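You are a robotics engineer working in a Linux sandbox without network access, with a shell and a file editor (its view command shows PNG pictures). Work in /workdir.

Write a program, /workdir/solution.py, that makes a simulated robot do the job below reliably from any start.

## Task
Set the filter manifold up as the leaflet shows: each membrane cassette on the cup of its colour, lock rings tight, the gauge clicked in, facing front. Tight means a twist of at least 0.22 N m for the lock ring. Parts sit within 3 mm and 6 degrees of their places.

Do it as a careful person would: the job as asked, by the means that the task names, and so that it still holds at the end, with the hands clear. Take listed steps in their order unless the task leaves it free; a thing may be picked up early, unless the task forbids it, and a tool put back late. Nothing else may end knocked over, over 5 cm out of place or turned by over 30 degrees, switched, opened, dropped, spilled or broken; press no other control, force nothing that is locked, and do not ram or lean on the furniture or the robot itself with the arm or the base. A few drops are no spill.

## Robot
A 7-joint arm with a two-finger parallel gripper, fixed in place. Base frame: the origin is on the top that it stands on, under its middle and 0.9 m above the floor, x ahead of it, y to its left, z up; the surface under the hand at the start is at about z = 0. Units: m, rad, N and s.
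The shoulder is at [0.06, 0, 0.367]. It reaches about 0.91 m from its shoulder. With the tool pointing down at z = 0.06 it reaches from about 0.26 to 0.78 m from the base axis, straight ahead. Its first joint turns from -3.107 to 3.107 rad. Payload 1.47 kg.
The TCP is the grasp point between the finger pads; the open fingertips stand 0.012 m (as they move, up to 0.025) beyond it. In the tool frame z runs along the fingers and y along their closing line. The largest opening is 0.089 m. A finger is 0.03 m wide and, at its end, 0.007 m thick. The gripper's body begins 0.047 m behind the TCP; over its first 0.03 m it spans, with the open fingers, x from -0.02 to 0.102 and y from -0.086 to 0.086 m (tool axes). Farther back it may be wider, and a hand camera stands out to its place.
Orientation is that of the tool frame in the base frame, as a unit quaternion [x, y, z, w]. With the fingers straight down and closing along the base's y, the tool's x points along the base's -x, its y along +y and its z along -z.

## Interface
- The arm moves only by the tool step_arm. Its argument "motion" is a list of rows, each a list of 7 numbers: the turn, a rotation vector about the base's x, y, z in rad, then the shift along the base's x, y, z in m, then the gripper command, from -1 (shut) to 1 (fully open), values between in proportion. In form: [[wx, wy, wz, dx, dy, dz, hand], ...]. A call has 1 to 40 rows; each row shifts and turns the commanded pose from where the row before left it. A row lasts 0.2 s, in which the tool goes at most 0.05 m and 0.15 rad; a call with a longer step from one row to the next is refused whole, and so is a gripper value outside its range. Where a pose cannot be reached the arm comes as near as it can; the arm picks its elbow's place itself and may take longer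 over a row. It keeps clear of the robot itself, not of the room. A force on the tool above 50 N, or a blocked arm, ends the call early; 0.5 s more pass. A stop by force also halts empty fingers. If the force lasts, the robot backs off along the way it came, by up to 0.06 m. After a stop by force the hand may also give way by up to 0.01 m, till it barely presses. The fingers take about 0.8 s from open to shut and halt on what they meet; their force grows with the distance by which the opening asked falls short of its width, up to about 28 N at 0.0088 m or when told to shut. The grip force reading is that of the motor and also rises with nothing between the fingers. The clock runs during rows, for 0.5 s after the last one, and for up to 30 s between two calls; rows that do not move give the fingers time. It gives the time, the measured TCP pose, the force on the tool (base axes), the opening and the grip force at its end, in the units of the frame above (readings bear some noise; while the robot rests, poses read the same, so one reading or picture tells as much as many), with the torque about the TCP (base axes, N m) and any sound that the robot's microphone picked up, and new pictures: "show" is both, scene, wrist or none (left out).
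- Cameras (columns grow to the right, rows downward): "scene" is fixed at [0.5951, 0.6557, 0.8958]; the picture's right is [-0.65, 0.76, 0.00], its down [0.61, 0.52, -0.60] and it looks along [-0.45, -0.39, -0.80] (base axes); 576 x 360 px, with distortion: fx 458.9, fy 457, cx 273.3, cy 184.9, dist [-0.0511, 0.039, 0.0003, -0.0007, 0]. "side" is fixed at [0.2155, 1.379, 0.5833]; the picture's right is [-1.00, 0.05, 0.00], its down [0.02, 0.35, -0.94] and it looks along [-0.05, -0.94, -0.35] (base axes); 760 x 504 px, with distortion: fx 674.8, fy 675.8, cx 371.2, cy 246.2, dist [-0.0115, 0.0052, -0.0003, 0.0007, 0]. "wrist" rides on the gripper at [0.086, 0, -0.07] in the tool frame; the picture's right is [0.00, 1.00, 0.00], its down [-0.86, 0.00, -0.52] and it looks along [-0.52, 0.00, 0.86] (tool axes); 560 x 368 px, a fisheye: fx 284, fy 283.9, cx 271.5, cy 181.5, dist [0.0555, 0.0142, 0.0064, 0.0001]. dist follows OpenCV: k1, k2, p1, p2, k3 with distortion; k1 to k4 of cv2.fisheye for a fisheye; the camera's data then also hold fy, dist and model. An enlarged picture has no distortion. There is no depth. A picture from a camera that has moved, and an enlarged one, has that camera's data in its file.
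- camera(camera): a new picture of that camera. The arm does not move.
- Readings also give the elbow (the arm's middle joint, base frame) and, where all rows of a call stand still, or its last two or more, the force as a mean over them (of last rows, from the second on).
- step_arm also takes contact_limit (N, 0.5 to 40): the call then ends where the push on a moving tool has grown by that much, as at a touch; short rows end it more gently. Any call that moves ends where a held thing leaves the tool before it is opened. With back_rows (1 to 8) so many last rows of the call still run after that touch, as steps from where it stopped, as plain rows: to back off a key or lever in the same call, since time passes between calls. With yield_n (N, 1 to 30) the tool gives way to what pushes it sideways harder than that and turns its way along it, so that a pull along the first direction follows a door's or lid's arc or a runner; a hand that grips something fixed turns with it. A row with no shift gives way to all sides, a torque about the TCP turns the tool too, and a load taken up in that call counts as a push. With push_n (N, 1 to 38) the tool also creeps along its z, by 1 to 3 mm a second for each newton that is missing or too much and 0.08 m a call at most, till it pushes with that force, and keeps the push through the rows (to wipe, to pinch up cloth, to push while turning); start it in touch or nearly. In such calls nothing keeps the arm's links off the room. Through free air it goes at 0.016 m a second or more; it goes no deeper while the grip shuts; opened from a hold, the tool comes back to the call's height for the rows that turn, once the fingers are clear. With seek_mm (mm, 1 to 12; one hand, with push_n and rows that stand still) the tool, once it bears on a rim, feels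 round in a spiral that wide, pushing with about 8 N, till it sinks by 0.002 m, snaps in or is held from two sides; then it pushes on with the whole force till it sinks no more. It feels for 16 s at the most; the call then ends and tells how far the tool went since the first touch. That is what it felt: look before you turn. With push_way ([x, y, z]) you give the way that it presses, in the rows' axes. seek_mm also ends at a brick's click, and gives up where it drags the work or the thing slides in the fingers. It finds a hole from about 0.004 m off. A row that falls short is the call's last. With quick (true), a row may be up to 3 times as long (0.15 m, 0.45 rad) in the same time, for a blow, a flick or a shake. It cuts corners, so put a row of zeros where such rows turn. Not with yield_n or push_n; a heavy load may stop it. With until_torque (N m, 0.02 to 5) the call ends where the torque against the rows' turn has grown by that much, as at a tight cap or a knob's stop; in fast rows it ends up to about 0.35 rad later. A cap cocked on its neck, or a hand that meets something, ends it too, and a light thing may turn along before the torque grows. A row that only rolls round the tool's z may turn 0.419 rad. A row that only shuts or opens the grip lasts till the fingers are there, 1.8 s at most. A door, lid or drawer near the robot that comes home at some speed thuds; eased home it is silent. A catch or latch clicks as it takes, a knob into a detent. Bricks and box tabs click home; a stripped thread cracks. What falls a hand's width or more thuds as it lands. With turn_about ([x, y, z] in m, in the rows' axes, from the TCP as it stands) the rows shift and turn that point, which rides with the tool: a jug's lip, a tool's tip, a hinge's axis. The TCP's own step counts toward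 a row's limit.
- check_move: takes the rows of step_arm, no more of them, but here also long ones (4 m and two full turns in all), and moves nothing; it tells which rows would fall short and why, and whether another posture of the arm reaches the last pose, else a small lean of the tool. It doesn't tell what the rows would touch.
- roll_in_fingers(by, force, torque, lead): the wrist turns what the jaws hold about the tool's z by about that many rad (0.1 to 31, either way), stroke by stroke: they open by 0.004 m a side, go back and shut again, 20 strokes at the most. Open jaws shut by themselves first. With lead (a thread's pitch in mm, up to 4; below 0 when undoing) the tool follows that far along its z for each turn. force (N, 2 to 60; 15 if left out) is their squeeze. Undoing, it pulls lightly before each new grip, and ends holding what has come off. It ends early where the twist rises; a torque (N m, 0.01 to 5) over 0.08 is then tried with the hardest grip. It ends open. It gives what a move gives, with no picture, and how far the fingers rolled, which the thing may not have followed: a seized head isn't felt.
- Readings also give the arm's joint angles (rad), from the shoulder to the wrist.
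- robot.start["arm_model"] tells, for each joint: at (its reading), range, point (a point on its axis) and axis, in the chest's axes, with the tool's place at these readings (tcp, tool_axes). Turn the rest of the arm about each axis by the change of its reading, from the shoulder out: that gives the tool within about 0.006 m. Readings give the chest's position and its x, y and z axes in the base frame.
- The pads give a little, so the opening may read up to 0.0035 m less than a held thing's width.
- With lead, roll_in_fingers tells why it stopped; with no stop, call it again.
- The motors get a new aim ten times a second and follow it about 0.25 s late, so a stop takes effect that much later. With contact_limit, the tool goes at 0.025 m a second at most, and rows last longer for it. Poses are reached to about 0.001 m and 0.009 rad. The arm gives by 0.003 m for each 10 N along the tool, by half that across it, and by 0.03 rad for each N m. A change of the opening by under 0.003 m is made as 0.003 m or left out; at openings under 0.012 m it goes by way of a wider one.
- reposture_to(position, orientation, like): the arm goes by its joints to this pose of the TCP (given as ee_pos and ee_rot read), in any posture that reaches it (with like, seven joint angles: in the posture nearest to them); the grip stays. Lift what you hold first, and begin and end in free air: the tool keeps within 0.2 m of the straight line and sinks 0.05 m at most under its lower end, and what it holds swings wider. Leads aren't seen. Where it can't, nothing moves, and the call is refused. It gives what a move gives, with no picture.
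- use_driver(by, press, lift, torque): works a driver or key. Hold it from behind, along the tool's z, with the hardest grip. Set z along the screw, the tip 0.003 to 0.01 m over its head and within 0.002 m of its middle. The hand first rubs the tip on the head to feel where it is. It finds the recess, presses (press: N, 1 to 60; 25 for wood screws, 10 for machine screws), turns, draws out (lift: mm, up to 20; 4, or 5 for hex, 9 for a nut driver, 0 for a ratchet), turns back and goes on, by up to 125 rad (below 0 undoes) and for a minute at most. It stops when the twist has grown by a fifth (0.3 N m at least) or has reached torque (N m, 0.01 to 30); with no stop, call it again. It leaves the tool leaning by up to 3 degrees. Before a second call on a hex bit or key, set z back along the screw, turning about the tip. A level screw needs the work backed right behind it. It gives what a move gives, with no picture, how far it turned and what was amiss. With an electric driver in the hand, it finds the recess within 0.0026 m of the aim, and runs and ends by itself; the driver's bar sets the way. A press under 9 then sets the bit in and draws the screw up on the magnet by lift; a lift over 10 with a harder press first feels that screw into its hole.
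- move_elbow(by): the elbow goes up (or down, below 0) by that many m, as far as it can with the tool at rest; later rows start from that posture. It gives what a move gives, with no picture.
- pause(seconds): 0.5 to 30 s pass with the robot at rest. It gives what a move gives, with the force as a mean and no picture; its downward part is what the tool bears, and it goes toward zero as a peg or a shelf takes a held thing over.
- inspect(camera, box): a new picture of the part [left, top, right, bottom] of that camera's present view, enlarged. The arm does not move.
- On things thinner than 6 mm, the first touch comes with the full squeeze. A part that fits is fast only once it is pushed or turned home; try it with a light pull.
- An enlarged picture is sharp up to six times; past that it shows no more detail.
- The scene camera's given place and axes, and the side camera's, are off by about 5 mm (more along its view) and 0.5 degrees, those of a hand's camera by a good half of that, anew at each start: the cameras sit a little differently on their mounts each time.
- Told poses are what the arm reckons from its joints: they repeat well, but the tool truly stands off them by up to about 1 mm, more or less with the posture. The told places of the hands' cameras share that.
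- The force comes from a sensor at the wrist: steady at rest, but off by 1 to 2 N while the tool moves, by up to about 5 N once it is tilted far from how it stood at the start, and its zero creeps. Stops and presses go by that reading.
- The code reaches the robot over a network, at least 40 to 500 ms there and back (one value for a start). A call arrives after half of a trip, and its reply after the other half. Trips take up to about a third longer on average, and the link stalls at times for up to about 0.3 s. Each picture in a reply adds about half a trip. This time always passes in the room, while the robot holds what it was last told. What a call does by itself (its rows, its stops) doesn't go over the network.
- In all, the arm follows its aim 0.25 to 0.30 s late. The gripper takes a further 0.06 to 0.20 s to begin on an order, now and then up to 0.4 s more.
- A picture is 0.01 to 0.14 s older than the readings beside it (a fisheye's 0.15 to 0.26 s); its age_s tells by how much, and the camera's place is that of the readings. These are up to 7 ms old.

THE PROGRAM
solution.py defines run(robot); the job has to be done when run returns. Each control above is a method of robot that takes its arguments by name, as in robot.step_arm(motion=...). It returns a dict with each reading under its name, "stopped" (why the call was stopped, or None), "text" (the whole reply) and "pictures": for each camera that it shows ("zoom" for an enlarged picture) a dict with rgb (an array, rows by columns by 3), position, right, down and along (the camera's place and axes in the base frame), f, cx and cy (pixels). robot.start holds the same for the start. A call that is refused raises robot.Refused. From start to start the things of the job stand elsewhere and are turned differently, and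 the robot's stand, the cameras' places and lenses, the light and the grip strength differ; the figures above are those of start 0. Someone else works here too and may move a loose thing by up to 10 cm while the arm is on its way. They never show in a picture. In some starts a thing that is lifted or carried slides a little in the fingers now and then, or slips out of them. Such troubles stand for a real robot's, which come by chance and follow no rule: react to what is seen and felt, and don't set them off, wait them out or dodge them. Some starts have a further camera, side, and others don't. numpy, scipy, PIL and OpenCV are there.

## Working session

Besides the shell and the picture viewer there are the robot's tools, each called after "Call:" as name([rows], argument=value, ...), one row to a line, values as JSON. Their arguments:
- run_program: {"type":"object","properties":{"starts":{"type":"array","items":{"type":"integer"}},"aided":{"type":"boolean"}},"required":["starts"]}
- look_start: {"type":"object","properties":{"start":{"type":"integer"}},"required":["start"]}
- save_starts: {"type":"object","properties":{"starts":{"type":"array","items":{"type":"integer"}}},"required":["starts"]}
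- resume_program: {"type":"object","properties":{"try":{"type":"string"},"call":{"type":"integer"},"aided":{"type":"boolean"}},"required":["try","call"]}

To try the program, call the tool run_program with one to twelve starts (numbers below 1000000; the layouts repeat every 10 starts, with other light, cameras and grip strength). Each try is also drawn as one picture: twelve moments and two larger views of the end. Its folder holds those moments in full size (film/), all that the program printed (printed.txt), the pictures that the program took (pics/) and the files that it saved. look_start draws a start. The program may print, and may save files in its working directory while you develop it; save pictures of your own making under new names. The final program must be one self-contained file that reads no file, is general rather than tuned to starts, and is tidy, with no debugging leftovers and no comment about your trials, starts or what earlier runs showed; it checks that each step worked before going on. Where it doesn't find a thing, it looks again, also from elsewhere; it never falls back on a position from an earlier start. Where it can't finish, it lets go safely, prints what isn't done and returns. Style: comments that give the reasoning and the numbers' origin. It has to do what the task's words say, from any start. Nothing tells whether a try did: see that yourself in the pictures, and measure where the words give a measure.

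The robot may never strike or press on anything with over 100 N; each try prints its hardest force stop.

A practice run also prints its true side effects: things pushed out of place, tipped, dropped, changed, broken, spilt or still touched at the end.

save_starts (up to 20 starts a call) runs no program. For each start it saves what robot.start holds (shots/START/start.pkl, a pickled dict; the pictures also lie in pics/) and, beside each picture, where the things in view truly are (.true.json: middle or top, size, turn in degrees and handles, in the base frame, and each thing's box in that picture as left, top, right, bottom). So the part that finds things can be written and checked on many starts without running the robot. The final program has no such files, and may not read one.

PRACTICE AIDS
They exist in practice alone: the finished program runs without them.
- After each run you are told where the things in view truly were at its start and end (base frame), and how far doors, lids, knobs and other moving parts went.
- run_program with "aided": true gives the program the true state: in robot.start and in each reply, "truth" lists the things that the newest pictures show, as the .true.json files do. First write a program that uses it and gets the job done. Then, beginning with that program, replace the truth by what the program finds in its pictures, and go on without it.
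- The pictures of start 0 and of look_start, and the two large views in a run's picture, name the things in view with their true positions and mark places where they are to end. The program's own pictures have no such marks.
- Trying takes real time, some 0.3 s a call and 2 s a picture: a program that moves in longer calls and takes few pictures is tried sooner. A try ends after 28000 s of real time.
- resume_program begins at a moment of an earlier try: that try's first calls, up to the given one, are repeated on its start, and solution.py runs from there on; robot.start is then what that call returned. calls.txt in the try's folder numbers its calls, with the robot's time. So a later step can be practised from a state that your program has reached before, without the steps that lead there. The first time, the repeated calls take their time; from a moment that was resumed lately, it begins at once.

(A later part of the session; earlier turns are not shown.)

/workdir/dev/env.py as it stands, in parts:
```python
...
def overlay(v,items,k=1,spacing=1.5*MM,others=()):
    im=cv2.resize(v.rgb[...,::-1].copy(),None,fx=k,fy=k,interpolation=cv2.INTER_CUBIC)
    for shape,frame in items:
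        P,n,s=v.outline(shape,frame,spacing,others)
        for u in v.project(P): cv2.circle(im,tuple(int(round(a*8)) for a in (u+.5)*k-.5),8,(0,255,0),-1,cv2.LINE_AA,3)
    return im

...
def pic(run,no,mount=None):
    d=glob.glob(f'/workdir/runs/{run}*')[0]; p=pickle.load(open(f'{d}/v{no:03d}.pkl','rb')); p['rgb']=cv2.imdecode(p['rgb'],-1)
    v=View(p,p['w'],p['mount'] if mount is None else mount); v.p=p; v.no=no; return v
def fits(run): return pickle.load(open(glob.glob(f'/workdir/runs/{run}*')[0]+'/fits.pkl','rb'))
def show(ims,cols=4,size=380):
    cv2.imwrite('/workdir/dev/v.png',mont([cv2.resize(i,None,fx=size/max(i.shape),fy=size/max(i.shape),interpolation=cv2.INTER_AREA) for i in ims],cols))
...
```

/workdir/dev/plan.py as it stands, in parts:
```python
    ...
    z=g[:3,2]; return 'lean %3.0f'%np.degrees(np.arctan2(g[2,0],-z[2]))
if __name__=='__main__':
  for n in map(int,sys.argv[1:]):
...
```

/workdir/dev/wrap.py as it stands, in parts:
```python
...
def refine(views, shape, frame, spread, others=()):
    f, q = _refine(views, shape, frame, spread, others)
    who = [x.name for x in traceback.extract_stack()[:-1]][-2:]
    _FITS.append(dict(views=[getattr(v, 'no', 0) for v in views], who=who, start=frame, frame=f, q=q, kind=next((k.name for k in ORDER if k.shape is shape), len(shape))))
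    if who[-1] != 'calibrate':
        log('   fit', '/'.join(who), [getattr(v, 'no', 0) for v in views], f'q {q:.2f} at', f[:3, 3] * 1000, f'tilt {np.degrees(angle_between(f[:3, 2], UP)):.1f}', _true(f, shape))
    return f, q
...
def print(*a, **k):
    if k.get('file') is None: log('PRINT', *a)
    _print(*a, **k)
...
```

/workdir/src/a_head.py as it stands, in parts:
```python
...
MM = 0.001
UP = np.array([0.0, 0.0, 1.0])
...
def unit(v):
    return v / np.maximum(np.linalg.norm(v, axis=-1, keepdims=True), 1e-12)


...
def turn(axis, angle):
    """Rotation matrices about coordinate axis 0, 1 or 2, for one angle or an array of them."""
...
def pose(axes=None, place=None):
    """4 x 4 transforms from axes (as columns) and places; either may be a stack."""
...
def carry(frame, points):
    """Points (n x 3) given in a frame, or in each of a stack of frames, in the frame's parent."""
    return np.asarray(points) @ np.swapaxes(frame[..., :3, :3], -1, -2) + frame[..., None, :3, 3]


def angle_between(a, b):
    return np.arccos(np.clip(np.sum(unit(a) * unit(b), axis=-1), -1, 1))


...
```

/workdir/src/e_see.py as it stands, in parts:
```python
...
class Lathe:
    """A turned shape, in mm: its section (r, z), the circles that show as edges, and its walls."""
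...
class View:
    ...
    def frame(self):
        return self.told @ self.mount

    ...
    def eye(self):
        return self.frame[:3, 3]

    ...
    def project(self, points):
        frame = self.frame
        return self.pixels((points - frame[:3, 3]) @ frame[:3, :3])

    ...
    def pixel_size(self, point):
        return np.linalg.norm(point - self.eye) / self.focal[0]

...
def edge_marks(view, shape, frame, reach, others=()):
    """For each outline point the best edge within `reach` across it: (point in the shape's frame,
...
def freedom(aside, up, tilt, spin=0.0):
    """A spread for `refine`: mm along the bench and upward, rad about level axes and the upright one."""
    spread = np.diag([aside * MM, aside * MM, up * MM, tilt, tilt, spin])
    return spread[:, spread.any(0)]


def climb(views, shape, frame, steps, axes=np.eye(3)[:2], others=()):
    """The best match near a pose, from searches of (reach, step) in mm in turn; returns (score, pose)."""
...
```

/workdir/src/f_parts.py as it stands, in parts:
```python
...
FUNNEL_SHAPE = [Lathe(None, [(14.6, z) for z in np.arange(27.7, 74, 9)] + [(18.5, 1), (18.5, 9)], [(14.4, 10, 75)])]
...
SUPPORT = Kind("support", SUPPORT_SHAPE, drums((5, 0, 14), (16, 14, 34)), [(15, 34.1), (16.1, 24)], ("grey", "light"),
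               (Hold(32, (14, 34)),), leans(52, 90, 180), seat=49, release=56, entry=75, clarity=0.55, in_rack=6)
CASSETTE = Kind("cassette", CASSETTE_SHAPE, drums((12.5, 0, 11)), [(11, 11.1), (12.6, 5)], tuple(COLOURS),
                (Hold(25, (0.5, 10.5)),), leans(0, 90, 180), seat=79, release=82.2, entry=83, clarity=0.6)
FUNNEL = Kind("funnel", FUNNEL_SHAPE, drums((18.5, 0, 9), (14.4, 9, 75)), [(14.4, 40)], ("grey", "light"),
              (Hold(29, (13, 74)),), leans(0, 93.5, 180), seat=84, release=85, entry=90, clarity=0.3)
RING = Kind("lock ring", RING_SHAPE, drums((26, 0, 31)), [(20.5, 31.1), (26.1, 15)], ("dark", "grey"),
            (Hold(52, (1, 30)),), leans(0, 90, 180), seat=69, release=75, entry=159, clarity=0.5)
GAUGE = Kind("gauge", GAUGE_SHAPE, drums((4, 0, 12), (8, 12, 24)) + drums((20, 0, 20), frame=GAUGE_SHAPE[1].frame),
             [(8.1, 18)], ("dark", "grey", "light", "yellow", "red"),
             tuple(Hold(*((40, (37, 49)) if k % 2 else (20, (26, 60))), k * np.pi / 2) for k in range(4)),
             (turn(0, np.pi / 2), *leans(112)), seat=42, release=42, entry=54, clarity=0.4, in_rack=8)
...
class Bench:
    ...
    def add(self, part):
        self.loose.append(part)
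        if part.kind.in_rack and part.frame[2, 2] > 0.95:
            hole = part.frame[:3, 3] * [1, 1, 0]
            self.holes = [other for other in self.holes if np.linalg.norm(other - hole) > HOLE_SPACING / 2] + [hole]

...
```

View /workdir/runs/030_start26/film.png

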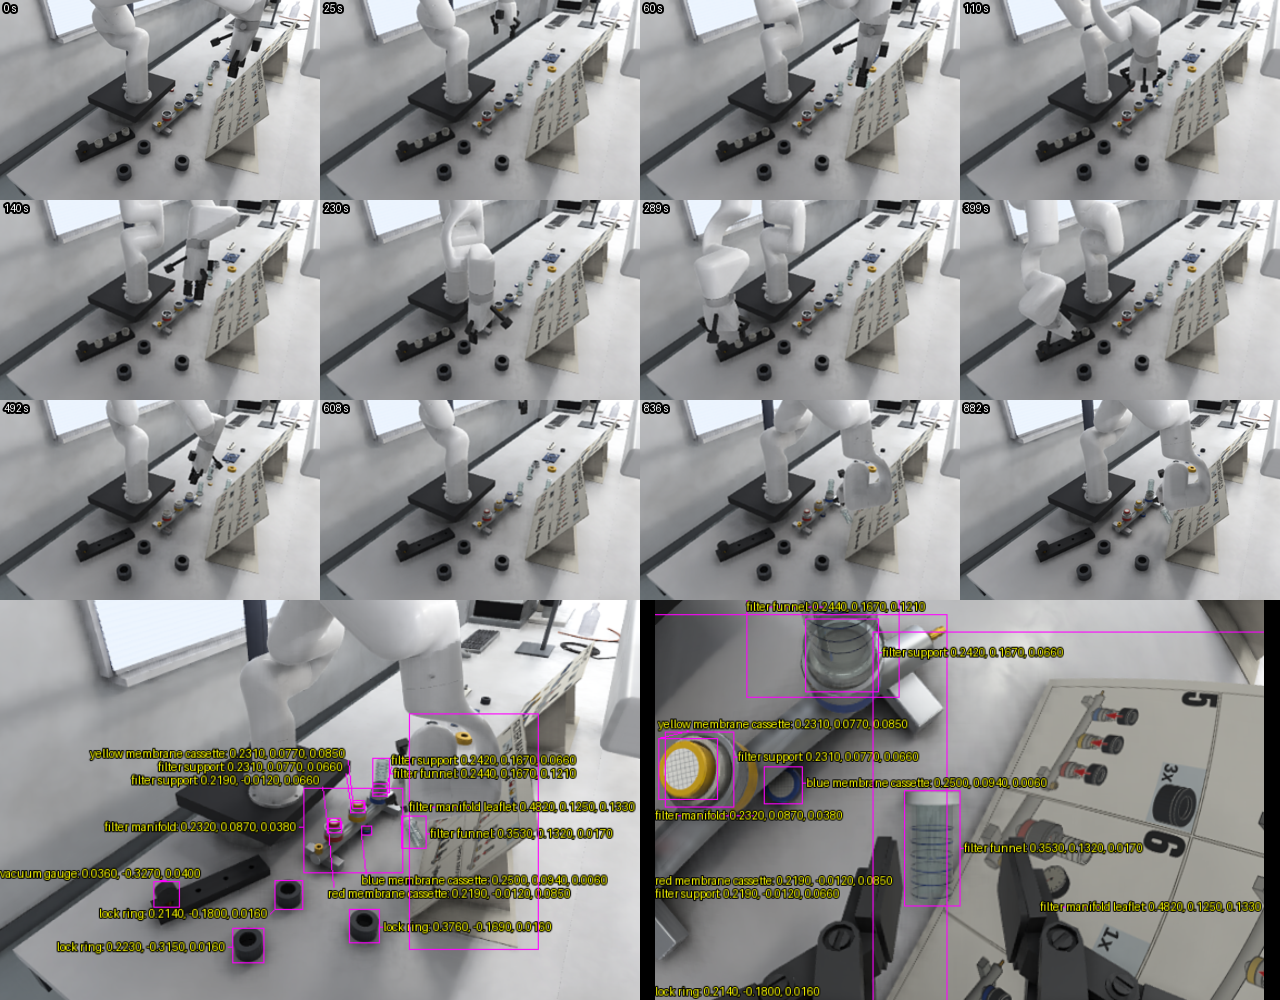

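```bash
cd /workdir && grep -h "funnel" runs/030_start2[03568]/log.txt | grep "fit g/sits" | cut -c1-150 | head -20; echo; sed -n '/=== fit cassette blue/,/=== fit cassette yellow/p' runs/030_start23/log.txt | cut -c1-170; echo; sed -n '/=== fit support blue/,+14p' runs/030_start24/log.txt | cut -c1-220; grep -c REFUSED runs/030_*/log.txt; grep -h heard runs/030_*/log.txt | cut -c1-150 | grep -v "heard None"
```

```text
[323 505s]    fit g/sits [76] q 0.46 at [261.9 162.3  82.4] tilt 0.6 funnel err [ 0.1  0.7 -1.1] truetilt 0
[347 537s]    fit g/sits [81] q 0.46 at [262.1 162.   83.6] tilt 0.3 funnel err [ 2.  -0.2  0.1] truetilt 0
[373 574s]    fit g/sits [86] q 0.29 at [259.3  72.2  80.8] tilt 0.3 funnel err [-1.5 -0.6 -2.7] truetilt 0
[414 622s]    fit g/sits [106] q 0.38 at [302.  171.2  80.6] tilt 0.5 funnel err [-1.2 -0.6 -2.9] truetilt 0
[462 681s]    fit g/sits [117] q 0.37 at [301.8 171.1  88.4] tilt 0.7 funnel err [-0.3 -1.5  4.9] truetilt 0
[487 713s]    fit g/sits [122] q 0.47 at [301.8 171.4  82.3] tilt 0.0 funnel err [-0.2  0.4 -1.2] truetilt 0
[327 633s]    fit g/sits [79] q 0.53 at [308.7 340.7  83.7] tilt 0.5 funnel err [ 1.1 -0.2  0.2] truetilt 0
[358 690s]    fit g/sits [85] q 0.42 at [312.6 250.1  83.6] tilt 0.4 funnel err [-0.5 -1.2  0.1] truetilt 0
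[389 743s]    fit g/sits [91] q 0.39 at [318.1 160.4  81.6] tilt 1.1 funnel err [-0.2 -0.5 -1.9] truetilt 0
[414 648s]    fit g/sits [86] q 0.45 at [242.3 166.7  81.2] tilt 0.8 funnel err [-1.2 -0.4 -2.3] truetilt 0
[440 686s]    fit g/sits [91] q 0.28 at [242.2 166.7  86.8] tilt 1.0 funnel err [-2.1 -1.2  3.3] truetilt 0
[464 719s]    fit g/sits [96] q 0.45 at [242.5 166.8  79.8] tilt 0.8 funnel err [-1.  -0.3 -3.7] truetilt 0
[370 654s]    fit g/sits [84] q 0.39 at [ 250.1 -133.5   81.1] tilt 0.8 funnel err [-0.4  0.3 -2.4] truetilt 0

[224 359s] === fit cassette blue
[224 359s] transfer cassette lean 0 cost 0.2 (1s)
[229 367s]    fit measure_part/locate [65] q 0.94 at [148.3 361.7  -0.2] tilt 0.1 cassette err [ 0.3 -0.3 -0.7] truetilt 0
[232 374s] go_in short -0.1 F [-0.2, -0.2, -0.2] miss [-0.9  0.4] (0s)
[234 376s] PRINT cassette for the blue seat: the fingers did not close on the part
[236 380s] transfer cassette lean 0 cost 0.1 (1s)
[240 384s]    fit measure_part/locate [66] q 0.02 at [153.4 359.8   0.3] tilt 0.1 cassette err [-68.6  35.8  -0.2] truetilt 0
[240 384s] PRINT cassette for the blue seat: the part is no longer where it was
[294 448s] sweep 14 (3s)
[294 448s] candidates cassette spots 4 [[222.0, 324.0], [222.0, 305.0]] (4s)
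[300 466s]    fit confirm/locate [81] q 0.72 at [221.5 324.7   0. ] tilt 0.1 cassette err [-0.5  0.7 -0.5] truetilt 0
[303 470s]    fit confirm/locate [81, 82] q 0.83 at [221.8 324.5   0.3] tilt 0.0 cassette err [-0.2  0.5 -0.2] truetilt 0
[303 470s] candidates gauge spots 4 [[211.0, 222.0]] (4s)
[306 477s]    fit confirm/locate [83] q 0.11 at [221.2 232.1   9.9] tilt 90.1 gauge err [ 69.3 602.9 -30.1] truetilt 0
[309 482s]    fit confirm/locate [83, 84] q 0.10 at [214.  229.1  10.2] tilt 90.0 gauge err [ 62.5 600.4 -29.8] truetilt 0
[309 482s] take_stock missing [0, 0, 0, 0, 1] bare 603 leaflets 1 (13s)
[309 482s] transfer cassette lean 0 cost 0.1 (1s)
[313 490s]    fit measure_part/locate [85] q 0.95 at [221.9 324.4   0.2] tilt 0.1 cassette err [-0.1  0.4 -0.3] truetilt 0
[316 497s] go_in short -0.2 F [-0.4, 0.0, 0.2] miss [ 0.1 -0.4] (0s)
[317 498s] squeeze w 0.0244 F [-0.3, 0.1, 0.5] (0s)
[321 503s]    fit measure_grasp/locate_held [86] q 0.76 at [222.2 324.1  91.7] tilt 0.1 cassette err [0.2 0.1 0.2] truetilt 0
[321 503s]    fit measure_grasp/locate_held [86] q 0.87 at [223.5 323.3  90.4] tilt 0.9 cassette err [ 1.5 -0.7 -1.1] truetilt 0
[324 507s]    fit measure_grasp/locate_held [87] q 0.87 at [301.8 171.2 142.6] tilt 0.2 cassette err [-0.2 -1.9 -0.9] truetilt 1
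[324 507s]    fit measure_grasp/locate_held [87] q 0.72 at [301.7 172.5 143.7] tilt 5.1 cassette err [-0.3 -1.   0.2] truetilt 1
[325 507s]    fit bring/measure_seat [88] q 0.64 at [302.3 171.1   0.3] tilt 0.0 
[328 513s]    step_arm stop: stopped in row 4: the force on the tool changed by as much a heard None F [-0.1, 0.0, 0.7] z 0.1114
[328 513s] go_in short 0.9 F [-0.1, 0.0, 0.7] miss [-0.6  1.2] (0s)
[333 518s]    fit g/sits [89] q 0.94 at [302.7 171.   79.7] tilt 0.8 cassette err [-0.3 -0.   0.2] truetilt 0
[333 518s] sits cassette blue True (0s)
[333 518s] === fit cassette yellow

[133 246s] === fit support blue
[133 246s] transfer support lean 0 cost 1.4 (2s)
[137 256s] REFUSED reposture_to it found no way there; nothing moved
[142 261s] REFUSED reposture_to it found no way there; nothing moved
[143 261s] REFUSED reposture_to it found no way there; nothing moved
[144 261s] REFUSED reposture_to it found no way there; nothing moved
[145 261s] REFUSED reposture_to it found no way there; nothing moved
[146 261s] REFUSED reposture_to it found no way there; nothing moved
[147 261s] REFUSED reposture_to it found no way there; nothing moved
[148 261s] REFUSED reposture_to it found no way there; nothing moved
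[149 261s] REFUSED reposture_to it found no way there; nothing moved
[150 261s] REFUSED reposture_to it found no way there; nothing moved
[151 261s] REFUSED reposture_to it found no way there; nothing moved
[152 261s] REFUSED reposture_to it found no way there; nothing moved
[153 261s] REFUSED reposture_to it found no way there; nothing moved
runs/030_start20/log.txt:0
runs/030_start21/log.txt:1
runs/030_start22/log.txt:1
runs/030_start23/log.txt:0
runs/030_start24/log.txt:104
runs/030_start25/log.txt:1
runs/030_start26/log.txt:20
runs/030_start27/log.txt:1
runs/030_start28/log.txt:8
runs/030_start29/log.txt:1
[336 525s]    reposture_to stop: None heard thud, thud F [-0.2, -0.3, -0.1] z 0.201
[434 678s]    step_arm stop: None heard crash F [-0.2, -0.4, -0.4] z 0.1477
```

```bash
cd /workdir && cat > dev/t.py <<'E'
exec(open('/workdir/dev/env.py').read())
ims=[]
for run,no in (('030_start26',86),('030_start23',106),('030_start25',79),('030_start26',81),('030_start26',83),('030_start25',91)):
    v=pic(run,no); ims.append(v.rgb[...,::-1])
show(ims,3,560)
E
python dev/t.py
```

```text
(no output)
```

View /workdir/dev/v.png

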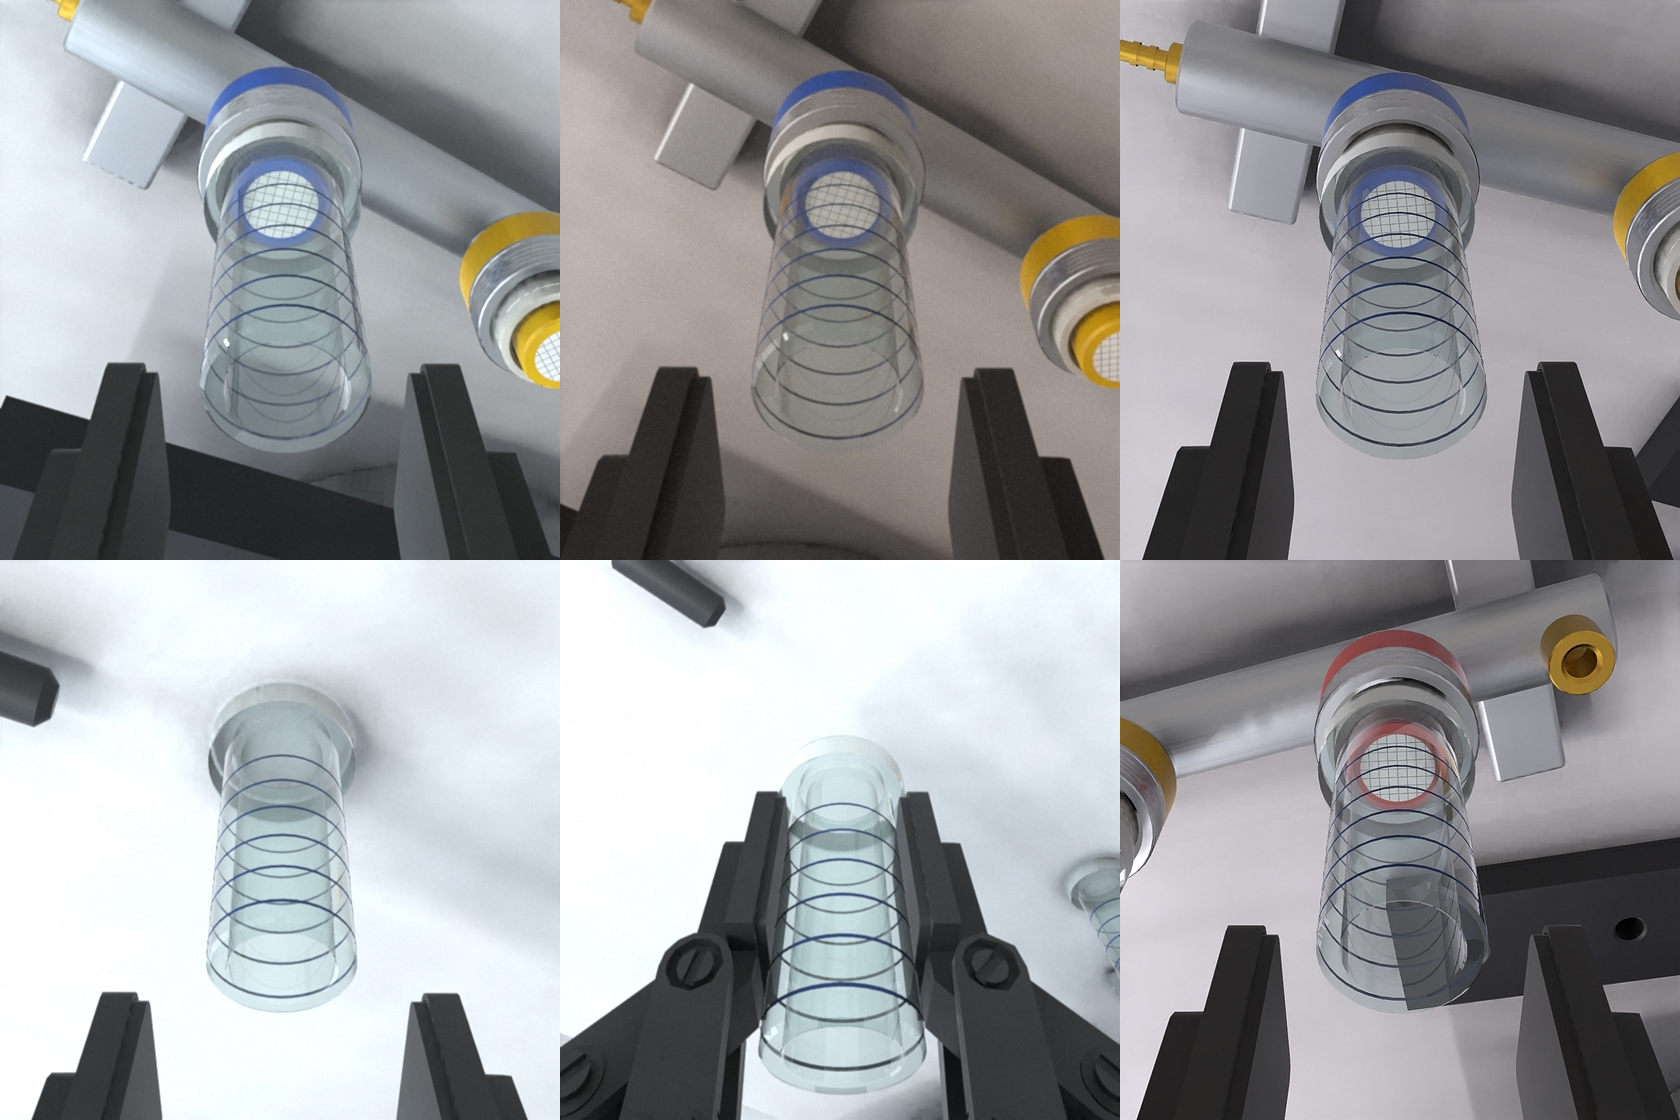

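```bash
cd /workdir && cat > dev/t.py <<'E'
exec(open('/workdir/dev/env.py').read())
lines=[(14.6, z) for z in np.arange(27.7, 74, 9)]
M={'old':FUNNEL_SHAPE,
'op':[Lathe([(0,0),(18.5,0),(18.5,9),(14.4,9),(14.4,68),(0,68)],lines+[(18.5,1),(18.5,9)],[(14.4,10,75)])],
'op2':[Lathe([(0,0),(18.5,0),(18.5,9),(14.4,9),(14.4,68),(0,68)],lines+[(18.5,0.3),(18.5,8.5)],[(14.4,10,75),(18.5,0,9)])],
'lines':[Lathe([(0,0),(18.5,0),(18.5,9),(14.4,9),(14.4,68),(0,68)],lines)]}
R={}; ims=[]
for run in ('030_start20','030_start23','030_start25','030_start26','030_start28'):
    for f in fits(run):
        if f['kind']!='funnel' or len(f['views'])!=1: continue
        who=f['who'][0] if f['who'][1]!='sits' else 'sits'
        v=pic(run,f['views'][0]); T=[t for t in v.p['truth'] if t['name'].endswith('funnel')]
        mid=carry(f['frame'],[FUNNEL.middle])[0]
        if not T: continue
        t=min(T,key=lambda t:np.linalg.norm(mid-t['centre']))
        if t.get('tilt',0)>1 or np.linalg.norm(mid-t['centre'])>.008: continue
        true=pose(place=np.array(t['centre'])-[0,0,.0375]); true[2,3]={'sits':.0835,'measure_grasp':true[2,3]}.get(who,0)
        for k,sh in M.items():
            _,g=climb([v],sh,true,[(2,.5)],v.frame[:3,:2].T)
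            g,q=refine([v],sh,g,freedom(3,3,.05))
            R.setdefault((who,k),[]).append([q,*(v.frame[:3,:3].T@(carry(g,[FUNNEL.middle])[0]-carry(true,[FUNNEL.middle])[0])*1000),(g[2,3]-true[2,3])*1000,np.degrees(angle_between(g[:3,2],UP))])
            if k=='op2' and len(R[who,k])<3: ims.append(overlay(v,[(sh,g)],2))
np.set_printoptions(precision=2)
for k,r in R.items(): print(k,len(r),np.mean(r,0),np.std(r,0),np.min(r,0)[0].round(2))
show(ims[:8],4,450)
E
python dev/t.py
```

```text
('confirm', 'old') 15 [ 0.56  0.11 -1.21 -0.64 -0.11  0.98] [0.03 0.37 0.54 0.7  0.48 0.6 ] 0.51
('confirm', 'op') 15 [ 0.65  0.11 -1.09 -0.72  0.01  1.25] [0.04 0.37 0.59 0.53 0.31 0.53] 0.59
('confirm', 'op2') 15 [ 0.62  0.1  -1.15 -0.62 -0.11  1.08] [0.03 0.37 0.58 0.66 0.51 0.71] 0.53
('confirm', 'lines') 15 [ 0.81  0.1  -1.64 -0.42 -0.55  0.33] [0.04 0.37 0.51 0.91 0.67 0.19] 0.71
('measure_part', 'old') 19 [ 0.55 -0.09 -0.77 -0.15 -0.36  0.91] [0.03 0.52 0.51 0.46 0.43 0.41] 0.49
('measure_part', 'op') 19 [ 0.66 -0.09 -0.68 -0.23 -0.24  1.06] [0.06 0.53 0.5  0.37 0.4  0.31] 0.52
('measure_part', 'op2') 19 [ 0.64 -0.09 -0.71 -0.2  -0.29  1.13] [0.05 0.52 0.66 0.4  0.53 0.45] 0.56
('measure_part', 'lines') 19 [ 0.74 -0.04 -1.1  -0.08 -0.6   0.34] [0.05 0.53 0.57 0.58 0.66 0.11] 0.6
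('measure_grasp', 'old') 87 [ 0.43  0.11 -1.03  0.76 -1.3   0.46] [0.06 0.4  0.58 0.46 0.38 0.38] 0.3
('measure_grasp', 'op') 87 [ 0.54  0.12 -0.95  0.75 -1.24  0.55] [0.06 0.42 0.55 0.54 0.45 0.39] 0.34
('measure_grasp', 'op2') 87 [ 0.51  0.11 -1.15  0.57 -1.2   0.48] [0.06 0.4  0.61 0.57 0.5  0.39] 0.34
('measure_grasp', 'lines') 87 [ 0.73  0.18 -1.22  0.48 -1.18  0.53] [0.11 0.41 0.64 0.5  0.43 0.36] 0.49
('sits', 'old') 13 [ 0.48 -0.04 -0.74  0.03 -0.44  0.76] [0.05 0.41 0.34 0.64 0.58 0.28] 0.35
('sits', 'op') 13 [ 0.59 -0.03 -0.7   0.02 -0.41  0.73] [0.06 0.41 0.35 0.67 0.56 0.25] 0.46
('sits', 'op2') 13 [ 0.57 -0.06 -0.68 -0.06 -0.33  0.9 ] [0.05 0.42 0.37 0.5  0.42 0.38] 0.46
('sits', 'lines') 13 [ 0.62 -0.02 -1.14  0.27 -0.86  0.29] [0.04 0.4  0.3  0.73 0.64 0.14] 0.56
```

View /workdir/dev/v.png

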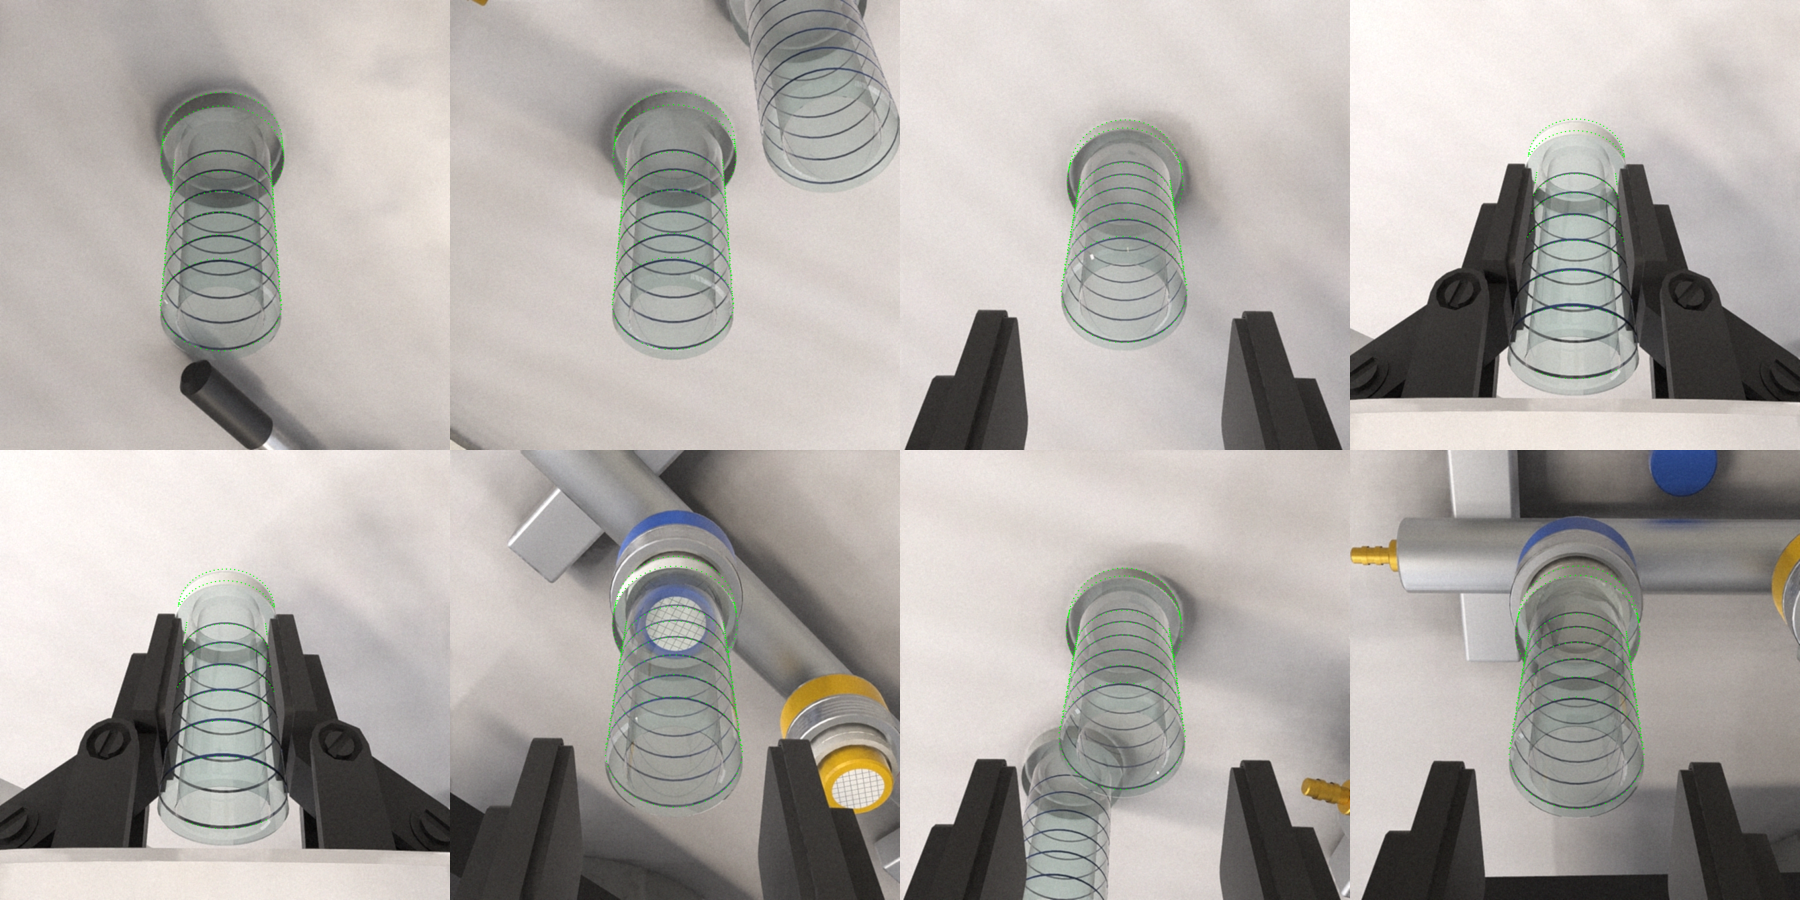

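```bash
cd /workdir && cat > dev/t.py <<'E'
exec(open('/workdir/dev/env.py').read())
D=[]
for run in ('030_start20','030_start23','030_start25','030_start26','030_start28'):
    seen=set()
    for f in fits(run):
        if f['kind']!='funnel' or len(f['views'])!=1 or f['views'][0] in seen: continue
        seen.add(f['views'][0])
        who=f['who'][0] if f['who'][1]!='sits' else 'sits'
        v=pic(run,f['views'][0]); T=[t for t in v.p['truth'] if t['name'].endswith('funnel')]
        mid=carry(f['frame'],[FUNNEL.middle])[0]
        if not T: continue
        t=min(T,key=lambda t:np.linalg.norm(mid-t['centre']))
        if t.get('tilt',0)>0 or np.linalg.norm(mid-t['centre'])>.008: continue
        true=pose(place=np.array(t['centre'])-[0,0,.0375]); true[2,3]={'sits':.0835,'measure_grasp':true[2,3]}.get(who,0)
        D.append((v,true,who))
print(len(D), t)
SEC=[(0,0),(18.3,0),(18.3,8),(14.3,8),(14.3,66),(0,66)]
C=[[14.6, z] for z in np.arange(27.7, 74, 9)]+[[18.5,0.5],[18.5,9],[14.4,75]]
for it in range(4):
    rows=[]
    for n,(v,true,who) in enumerate(D):
        sh=[Lathe(SEC,C[:6])]
        _,g=climb([v],sh,true,[(2,.5)],v.frame[:3,:2].T); g,q=refine([v],sh,g,freedom(3,3,0))
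        for i,c in enumerate(C):
            P,N,U,W=edge_marks(v,[Lathe(SEC,[c])],g,(0.6 if i<6 else 1.0)*MM)
            if not len(P): continue
            def px(P): return np.sum((v.project(carry(g,P))-U)*N,1)*v.pixel_size(g[:3,3])/MM
            m=px(P); J=[px(P+d*MM*.1)*10-m*10 for d in (*np.eye(3),unit(P*[1,1,0]))]
            for k in range(len(P)):
                if W[k]>.5: rows.append((n,i,m[k],J[0][k],J[1][k],J[2][k],J[3][k],*((g-true)[:3,3]/MM)))
    R=np.array(rows); n=R[:,0].astype(int); i=R[:,1].astype(int); A=np.zeros((len(R)+3*len(D),3*len(D)+2*len(C))); b=np.zeros(len(A)); k=np.arange(len(R))
    for a in range(3): A[k,3*n+a]=R[:,3+a]
    A[k,3*len(D)+2*i]=R[:,6]; A[k,3*len(D)+2*i+1]=R[:,5]; b[k]=-R[:,2]
    for m in range(len(D)):
        for a in range(3): A[len(R)+3*m+a,3*m+a]=.3; b[len(R)+3*m+a]=-.3*R[n==m][0,7+a]
    w=np.ones(len(A))
    for _ in range(4):
        x=np.linalg.lstsq(A*w[:,None],b*w,rcond=None)[0]; r=A@x-b; w[k]=1/np.sqrt(1+(r[k]/.15)**2)
    C=(np.array(C)+x[3*len(D):].reshape(-1,2)).tolist(); print(np.round(C,2).tolist(),[round(float(np.median(np.abs(r[k][i==j]))),2) for j in range(len(C))],np.bincount(i))
E
python dev/t.py
```

```text
73 {'name': 'filter funnel', 'centre': [0.259, -0.139, 0.176], 'size': [0.037, 0.037, 0.075], 'yaw': -138.0, 'tilt': 1, 'foot_top_z': [0.138, 0.214]}
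[[14.68, 25.73], [14.77, 34.87], [14.8, 43.93], [14.8, 52.99], [14.79, 62.04], [14.72, 71.05], [18.45, -0.46], [18.66, 9.0], [14.69, 73.73]] [0.15, 0.1, 0.1, 0.1, 0.12, 0.12, 0.3, 0.18, 0.43] [2349 2386 2470 2350 2380 4365 2572 2595 2308]
[[14.74, 25.91], [14.82, 35.0], [14.82, 44.05], [14.82, 53.07], [14.79, 62.08], [14.68, 71.01], [18.48, 0.7], [18.64, 9.59], [14.72, 74.09]] [0.18, 0.13, 0.13, 0.11, 0.12, 0.12, 0.18, 0.13, 0.35] [2338 2426 2502 2392 2384 4409 3191 3694 2543]
[[14.75, 25.83], [14.83, 34.92], [14.84, 43.99], [14.83, 52.99], [14.79, 61.98], [14.67, 70.89], [18.54, 0.86], [18.65, 9.49], [14.64, 74.41]] [0.19, 0.14, 0.13, 0.1, 0.11, 0.13, 0.17, 0.11, 0.25] [2381 2430 2471 2386 2393 4342 3211 3657 2905]
[[14.76, 25.76], [14.83, 34.85], [14.84, 43.91], [14.83, 52.92], [14.79, 61.9], [14.67, 70.81], [18.55, 0.86], [18.65, 9.47], [14.58, 74.6]] [0.18, 0.13, 0.12, 0.1, 0.11, 0.14, 0.17, 0.11, 0.19] [2398 2440 2457 2380 2393 4337 3276 3664 2991]
```

```bash
cd /workdir && cat > dev/rims.py <<'E'
exec(open('/workdir/dev/env.py').read())
def data(K,runs):
    D=[]
    for run in runs:
        seen=set()
        for f in fits(run):
            if f['kind']!=K.name or f['views'][-1] in seen: continue
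            seen.add(f['views'][-1])
            who=f['who'][0] if f['who'][1]!='sits' else 'sits'
            v=pic(run,f['views'][-1]); T=[t for t in v.p['truth'] if t['name'].endswith(K.name)]
            mid=carry(f['frame'],[K.middle])[0]
            if not T: continue
            t=min(T,key=lambda t:np.linalg.norm(mid-t['centre']))
            if t.get('tilt',0)>0 or np.linalg.norm(mid-t['centre'])>.008: continue
            true=pose(turn(2,np.radians(t['yaw'])) if K is not GAUGE else pose(turn(2,np.arctan2(f['frame'][1,0],f['frame'][0,0])))[:3,:3],np.array(t['centre'])-K.middle)
            if who in('confirm','measure_part') and true[2,3]<.012: true[2,3]=K.in_rack*MM
            D.append((v,true,who))
    return D
def fitrims(K,D,its=3):
    sh=copy.deepcopy(K.shape); idx=[(a,b) for a,l in enumerate(sh) for b in range(len(l.rims))]
    for it in range(its):
        rows=[]; Q=[]
        for n,(v,true,who) in enumerate(D):
            _,g=climb([v],sh,true,[(1.5,.5)],v.frame[:3,:2].T); g,q=refine([v],sh,g,freedom(2,2,0,.03*(K is GAUGE))); Q.append(q)
            for i,(a,b) in enumerate(idx):
                l=Lathe(None,[sh[a].rims[b]/MM],frame=sh[a].frame)
                P,N,U,W=edge_marks(v,[l],g,0.7*MM,[(sh,g)])
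                if not len(P): continue
                def px(P): return np.sum((v.project(carry(g,P))-U)*N,1)*v.pixel_size(g[:3,3])/MM
                F=sh[a].frame; rad=unit(carry(np.linalg.inv(F),P)*[1,1,0])@F[:3,:3].T
                m=px(P); J=[px(P+d*MM*.1)*10-m*10 for d in (*np.eye(3),rad,F[:3,2])]
                for k in range(len(P)):
                    rows.append((n,i,m[k],*[j[k] for j in J],*(g[:3,:3].T@(g-true)[:3,3]/MM),W[k]))
        R0=np.array(rows); R=R0[R0[:,-1]>.5]; n=R[:,0].astype(int); i=R[:,1].astype(int); A=np.zeros((len(R)+3*len(D)+2*len(idx),3*len(D)+2*len(idx))); b=np.zeros(len(A)); k=np.arange(len(R))
        for a in range(3): A[k,3*n+a]=R[:,3+a]
        A[k,3*len(D)+2*i]=R[:,6]; A[k,3*len(D)+2*i+1]=R[:,7]; b[k]=-R[:,2]
        for m in set(n):
            for a in range(3): A[len(R)+3*m+a,3*m+a]=.3; b[len(R)+3*m+a]=-.3*R[n==m][0,8+a]
        A[-2*len(idx):,-2*len(idx):]=np.eye(2*len(idx))*.5
        w=np.ones(len(A))
        for _ in range(4):
            x=np.linalg.lstsq(A*w[:,None],b*w,rcond=None)[0]; r=A@x-b; w[k]=1/np.sqrt(1+(r[k]/.15)**2)
        for (a,b_),d in zip(idx,x[3*len(D):].reshape(-1,2)): sh[a].rims[b_]+=d*MM
        if it in(0,its-1): print(K.name,len(D),'q %.2f'%np.mean(Q),[(sh[a].rims[b]/MM).round(2).tolist() for a,b in idx],'res',[round(float(np.median(np.abs(r[k][i==j]))),2) for j in range(len(idx))],'share',(np.bincount(i,minlength=len(idx))/np.maximum(np.bincount(R0[:,1].astype(int),minlength=len(idx)),1)).round(2))
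    return sh
if __name__=='__main__':
    runs=('030_start20','030_start23','030_start24','030_start25','030_start26','030_start28')
    ims=[]
    for K in (SUPPORT,CASSETTE,RING,GAUGE):
        D=data(K,runs)[::1 if K in(RING,GAUGE) else 2]; sh=fitrims(K,D)
        for v,true,who in D[::len(D)//4][:4]:
            _,g=climb([v],sh,true,[(1.5,.5)],v.frame[:3,:2].T); g,q=refine([v],sh,g,freedom(2,2,0)); ims.append(overlay(v,[(sh,g)],1,2.5*MM))
    show(ims,4,400)
E
python dev/rims.py 2>&1 | grep -v Warn
```

```text
support 37 q 0.79 [[16.11, 34.06], [13.88, 34.09], [12.89, 33.01], [12.93, 29.89], [16.1, 14.86], [4.94, 0.58]] res [0.03, 0.04, 0.03, 0.1, 0.04, 0.34] share [0.94 0.86 0.98 0.88 0.9  0.73]
support 37 q 0.80 [[16.1, 34.21], [13.87, 34.24], [12.88, 33.16], [12.94, 30.04], [16.11, 15.07], [4.96, 1.3]] res [0.03, 0.04, 0.03, 0.09, 0.04, 0.06] share [0.93 0.87 0.98 0.86 0.9  0.87]
cassette 38 q 0.91 [[9.07, 11.18], [12.52, 10.1], [12.53, 0.51]] res [0.03, 0.03, 0.07] share [0.99 0.96 0.96]
cassette 38 q 0.92 [[9.07, 11.26], [12.52, 10.18], [12.54, 0.68]] res [0.02, 0.03, 0.06] share [0.99 0.96 0.96]
lock ring 19 q 0.89 [[26.04, 30.08], [15.19, 30.55], [25.86, 0.05], [21.46, 1.06]] res [0.04, 0.05, 0.05, 0.09] share [0.97 1.   0.98 0.84]
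lock ring 19 q 0.90 [[26.03, 30.16], [15.18, 30.62], [25.83, 0.09], [21.56, 1.02]] res [0.04, 0.05, 0.05, 0.09] share [0.97 1.   1.   0.84]
gauge 11 q 0.49 [[4.2, -0.06], [8.02, 12.09], [20.03, 0.77], [19.89, 19.23], [18.03, 20.13]] res [0.27, 0.06, 0.13, 0.18, 0.12] share [0.12 0.86 0.82 0.77 0.46]
gauge 11 q 0.58 [[4.5, -0.41], [8.0, 12.21], [20.04, 0.89], [19.93, 19.2], [18.9, 20.14]] res [0.48, 0.05, 0.12, 0.17, 0.12] share [0.11 0.96 0.88 0.79 0.8 ]
```

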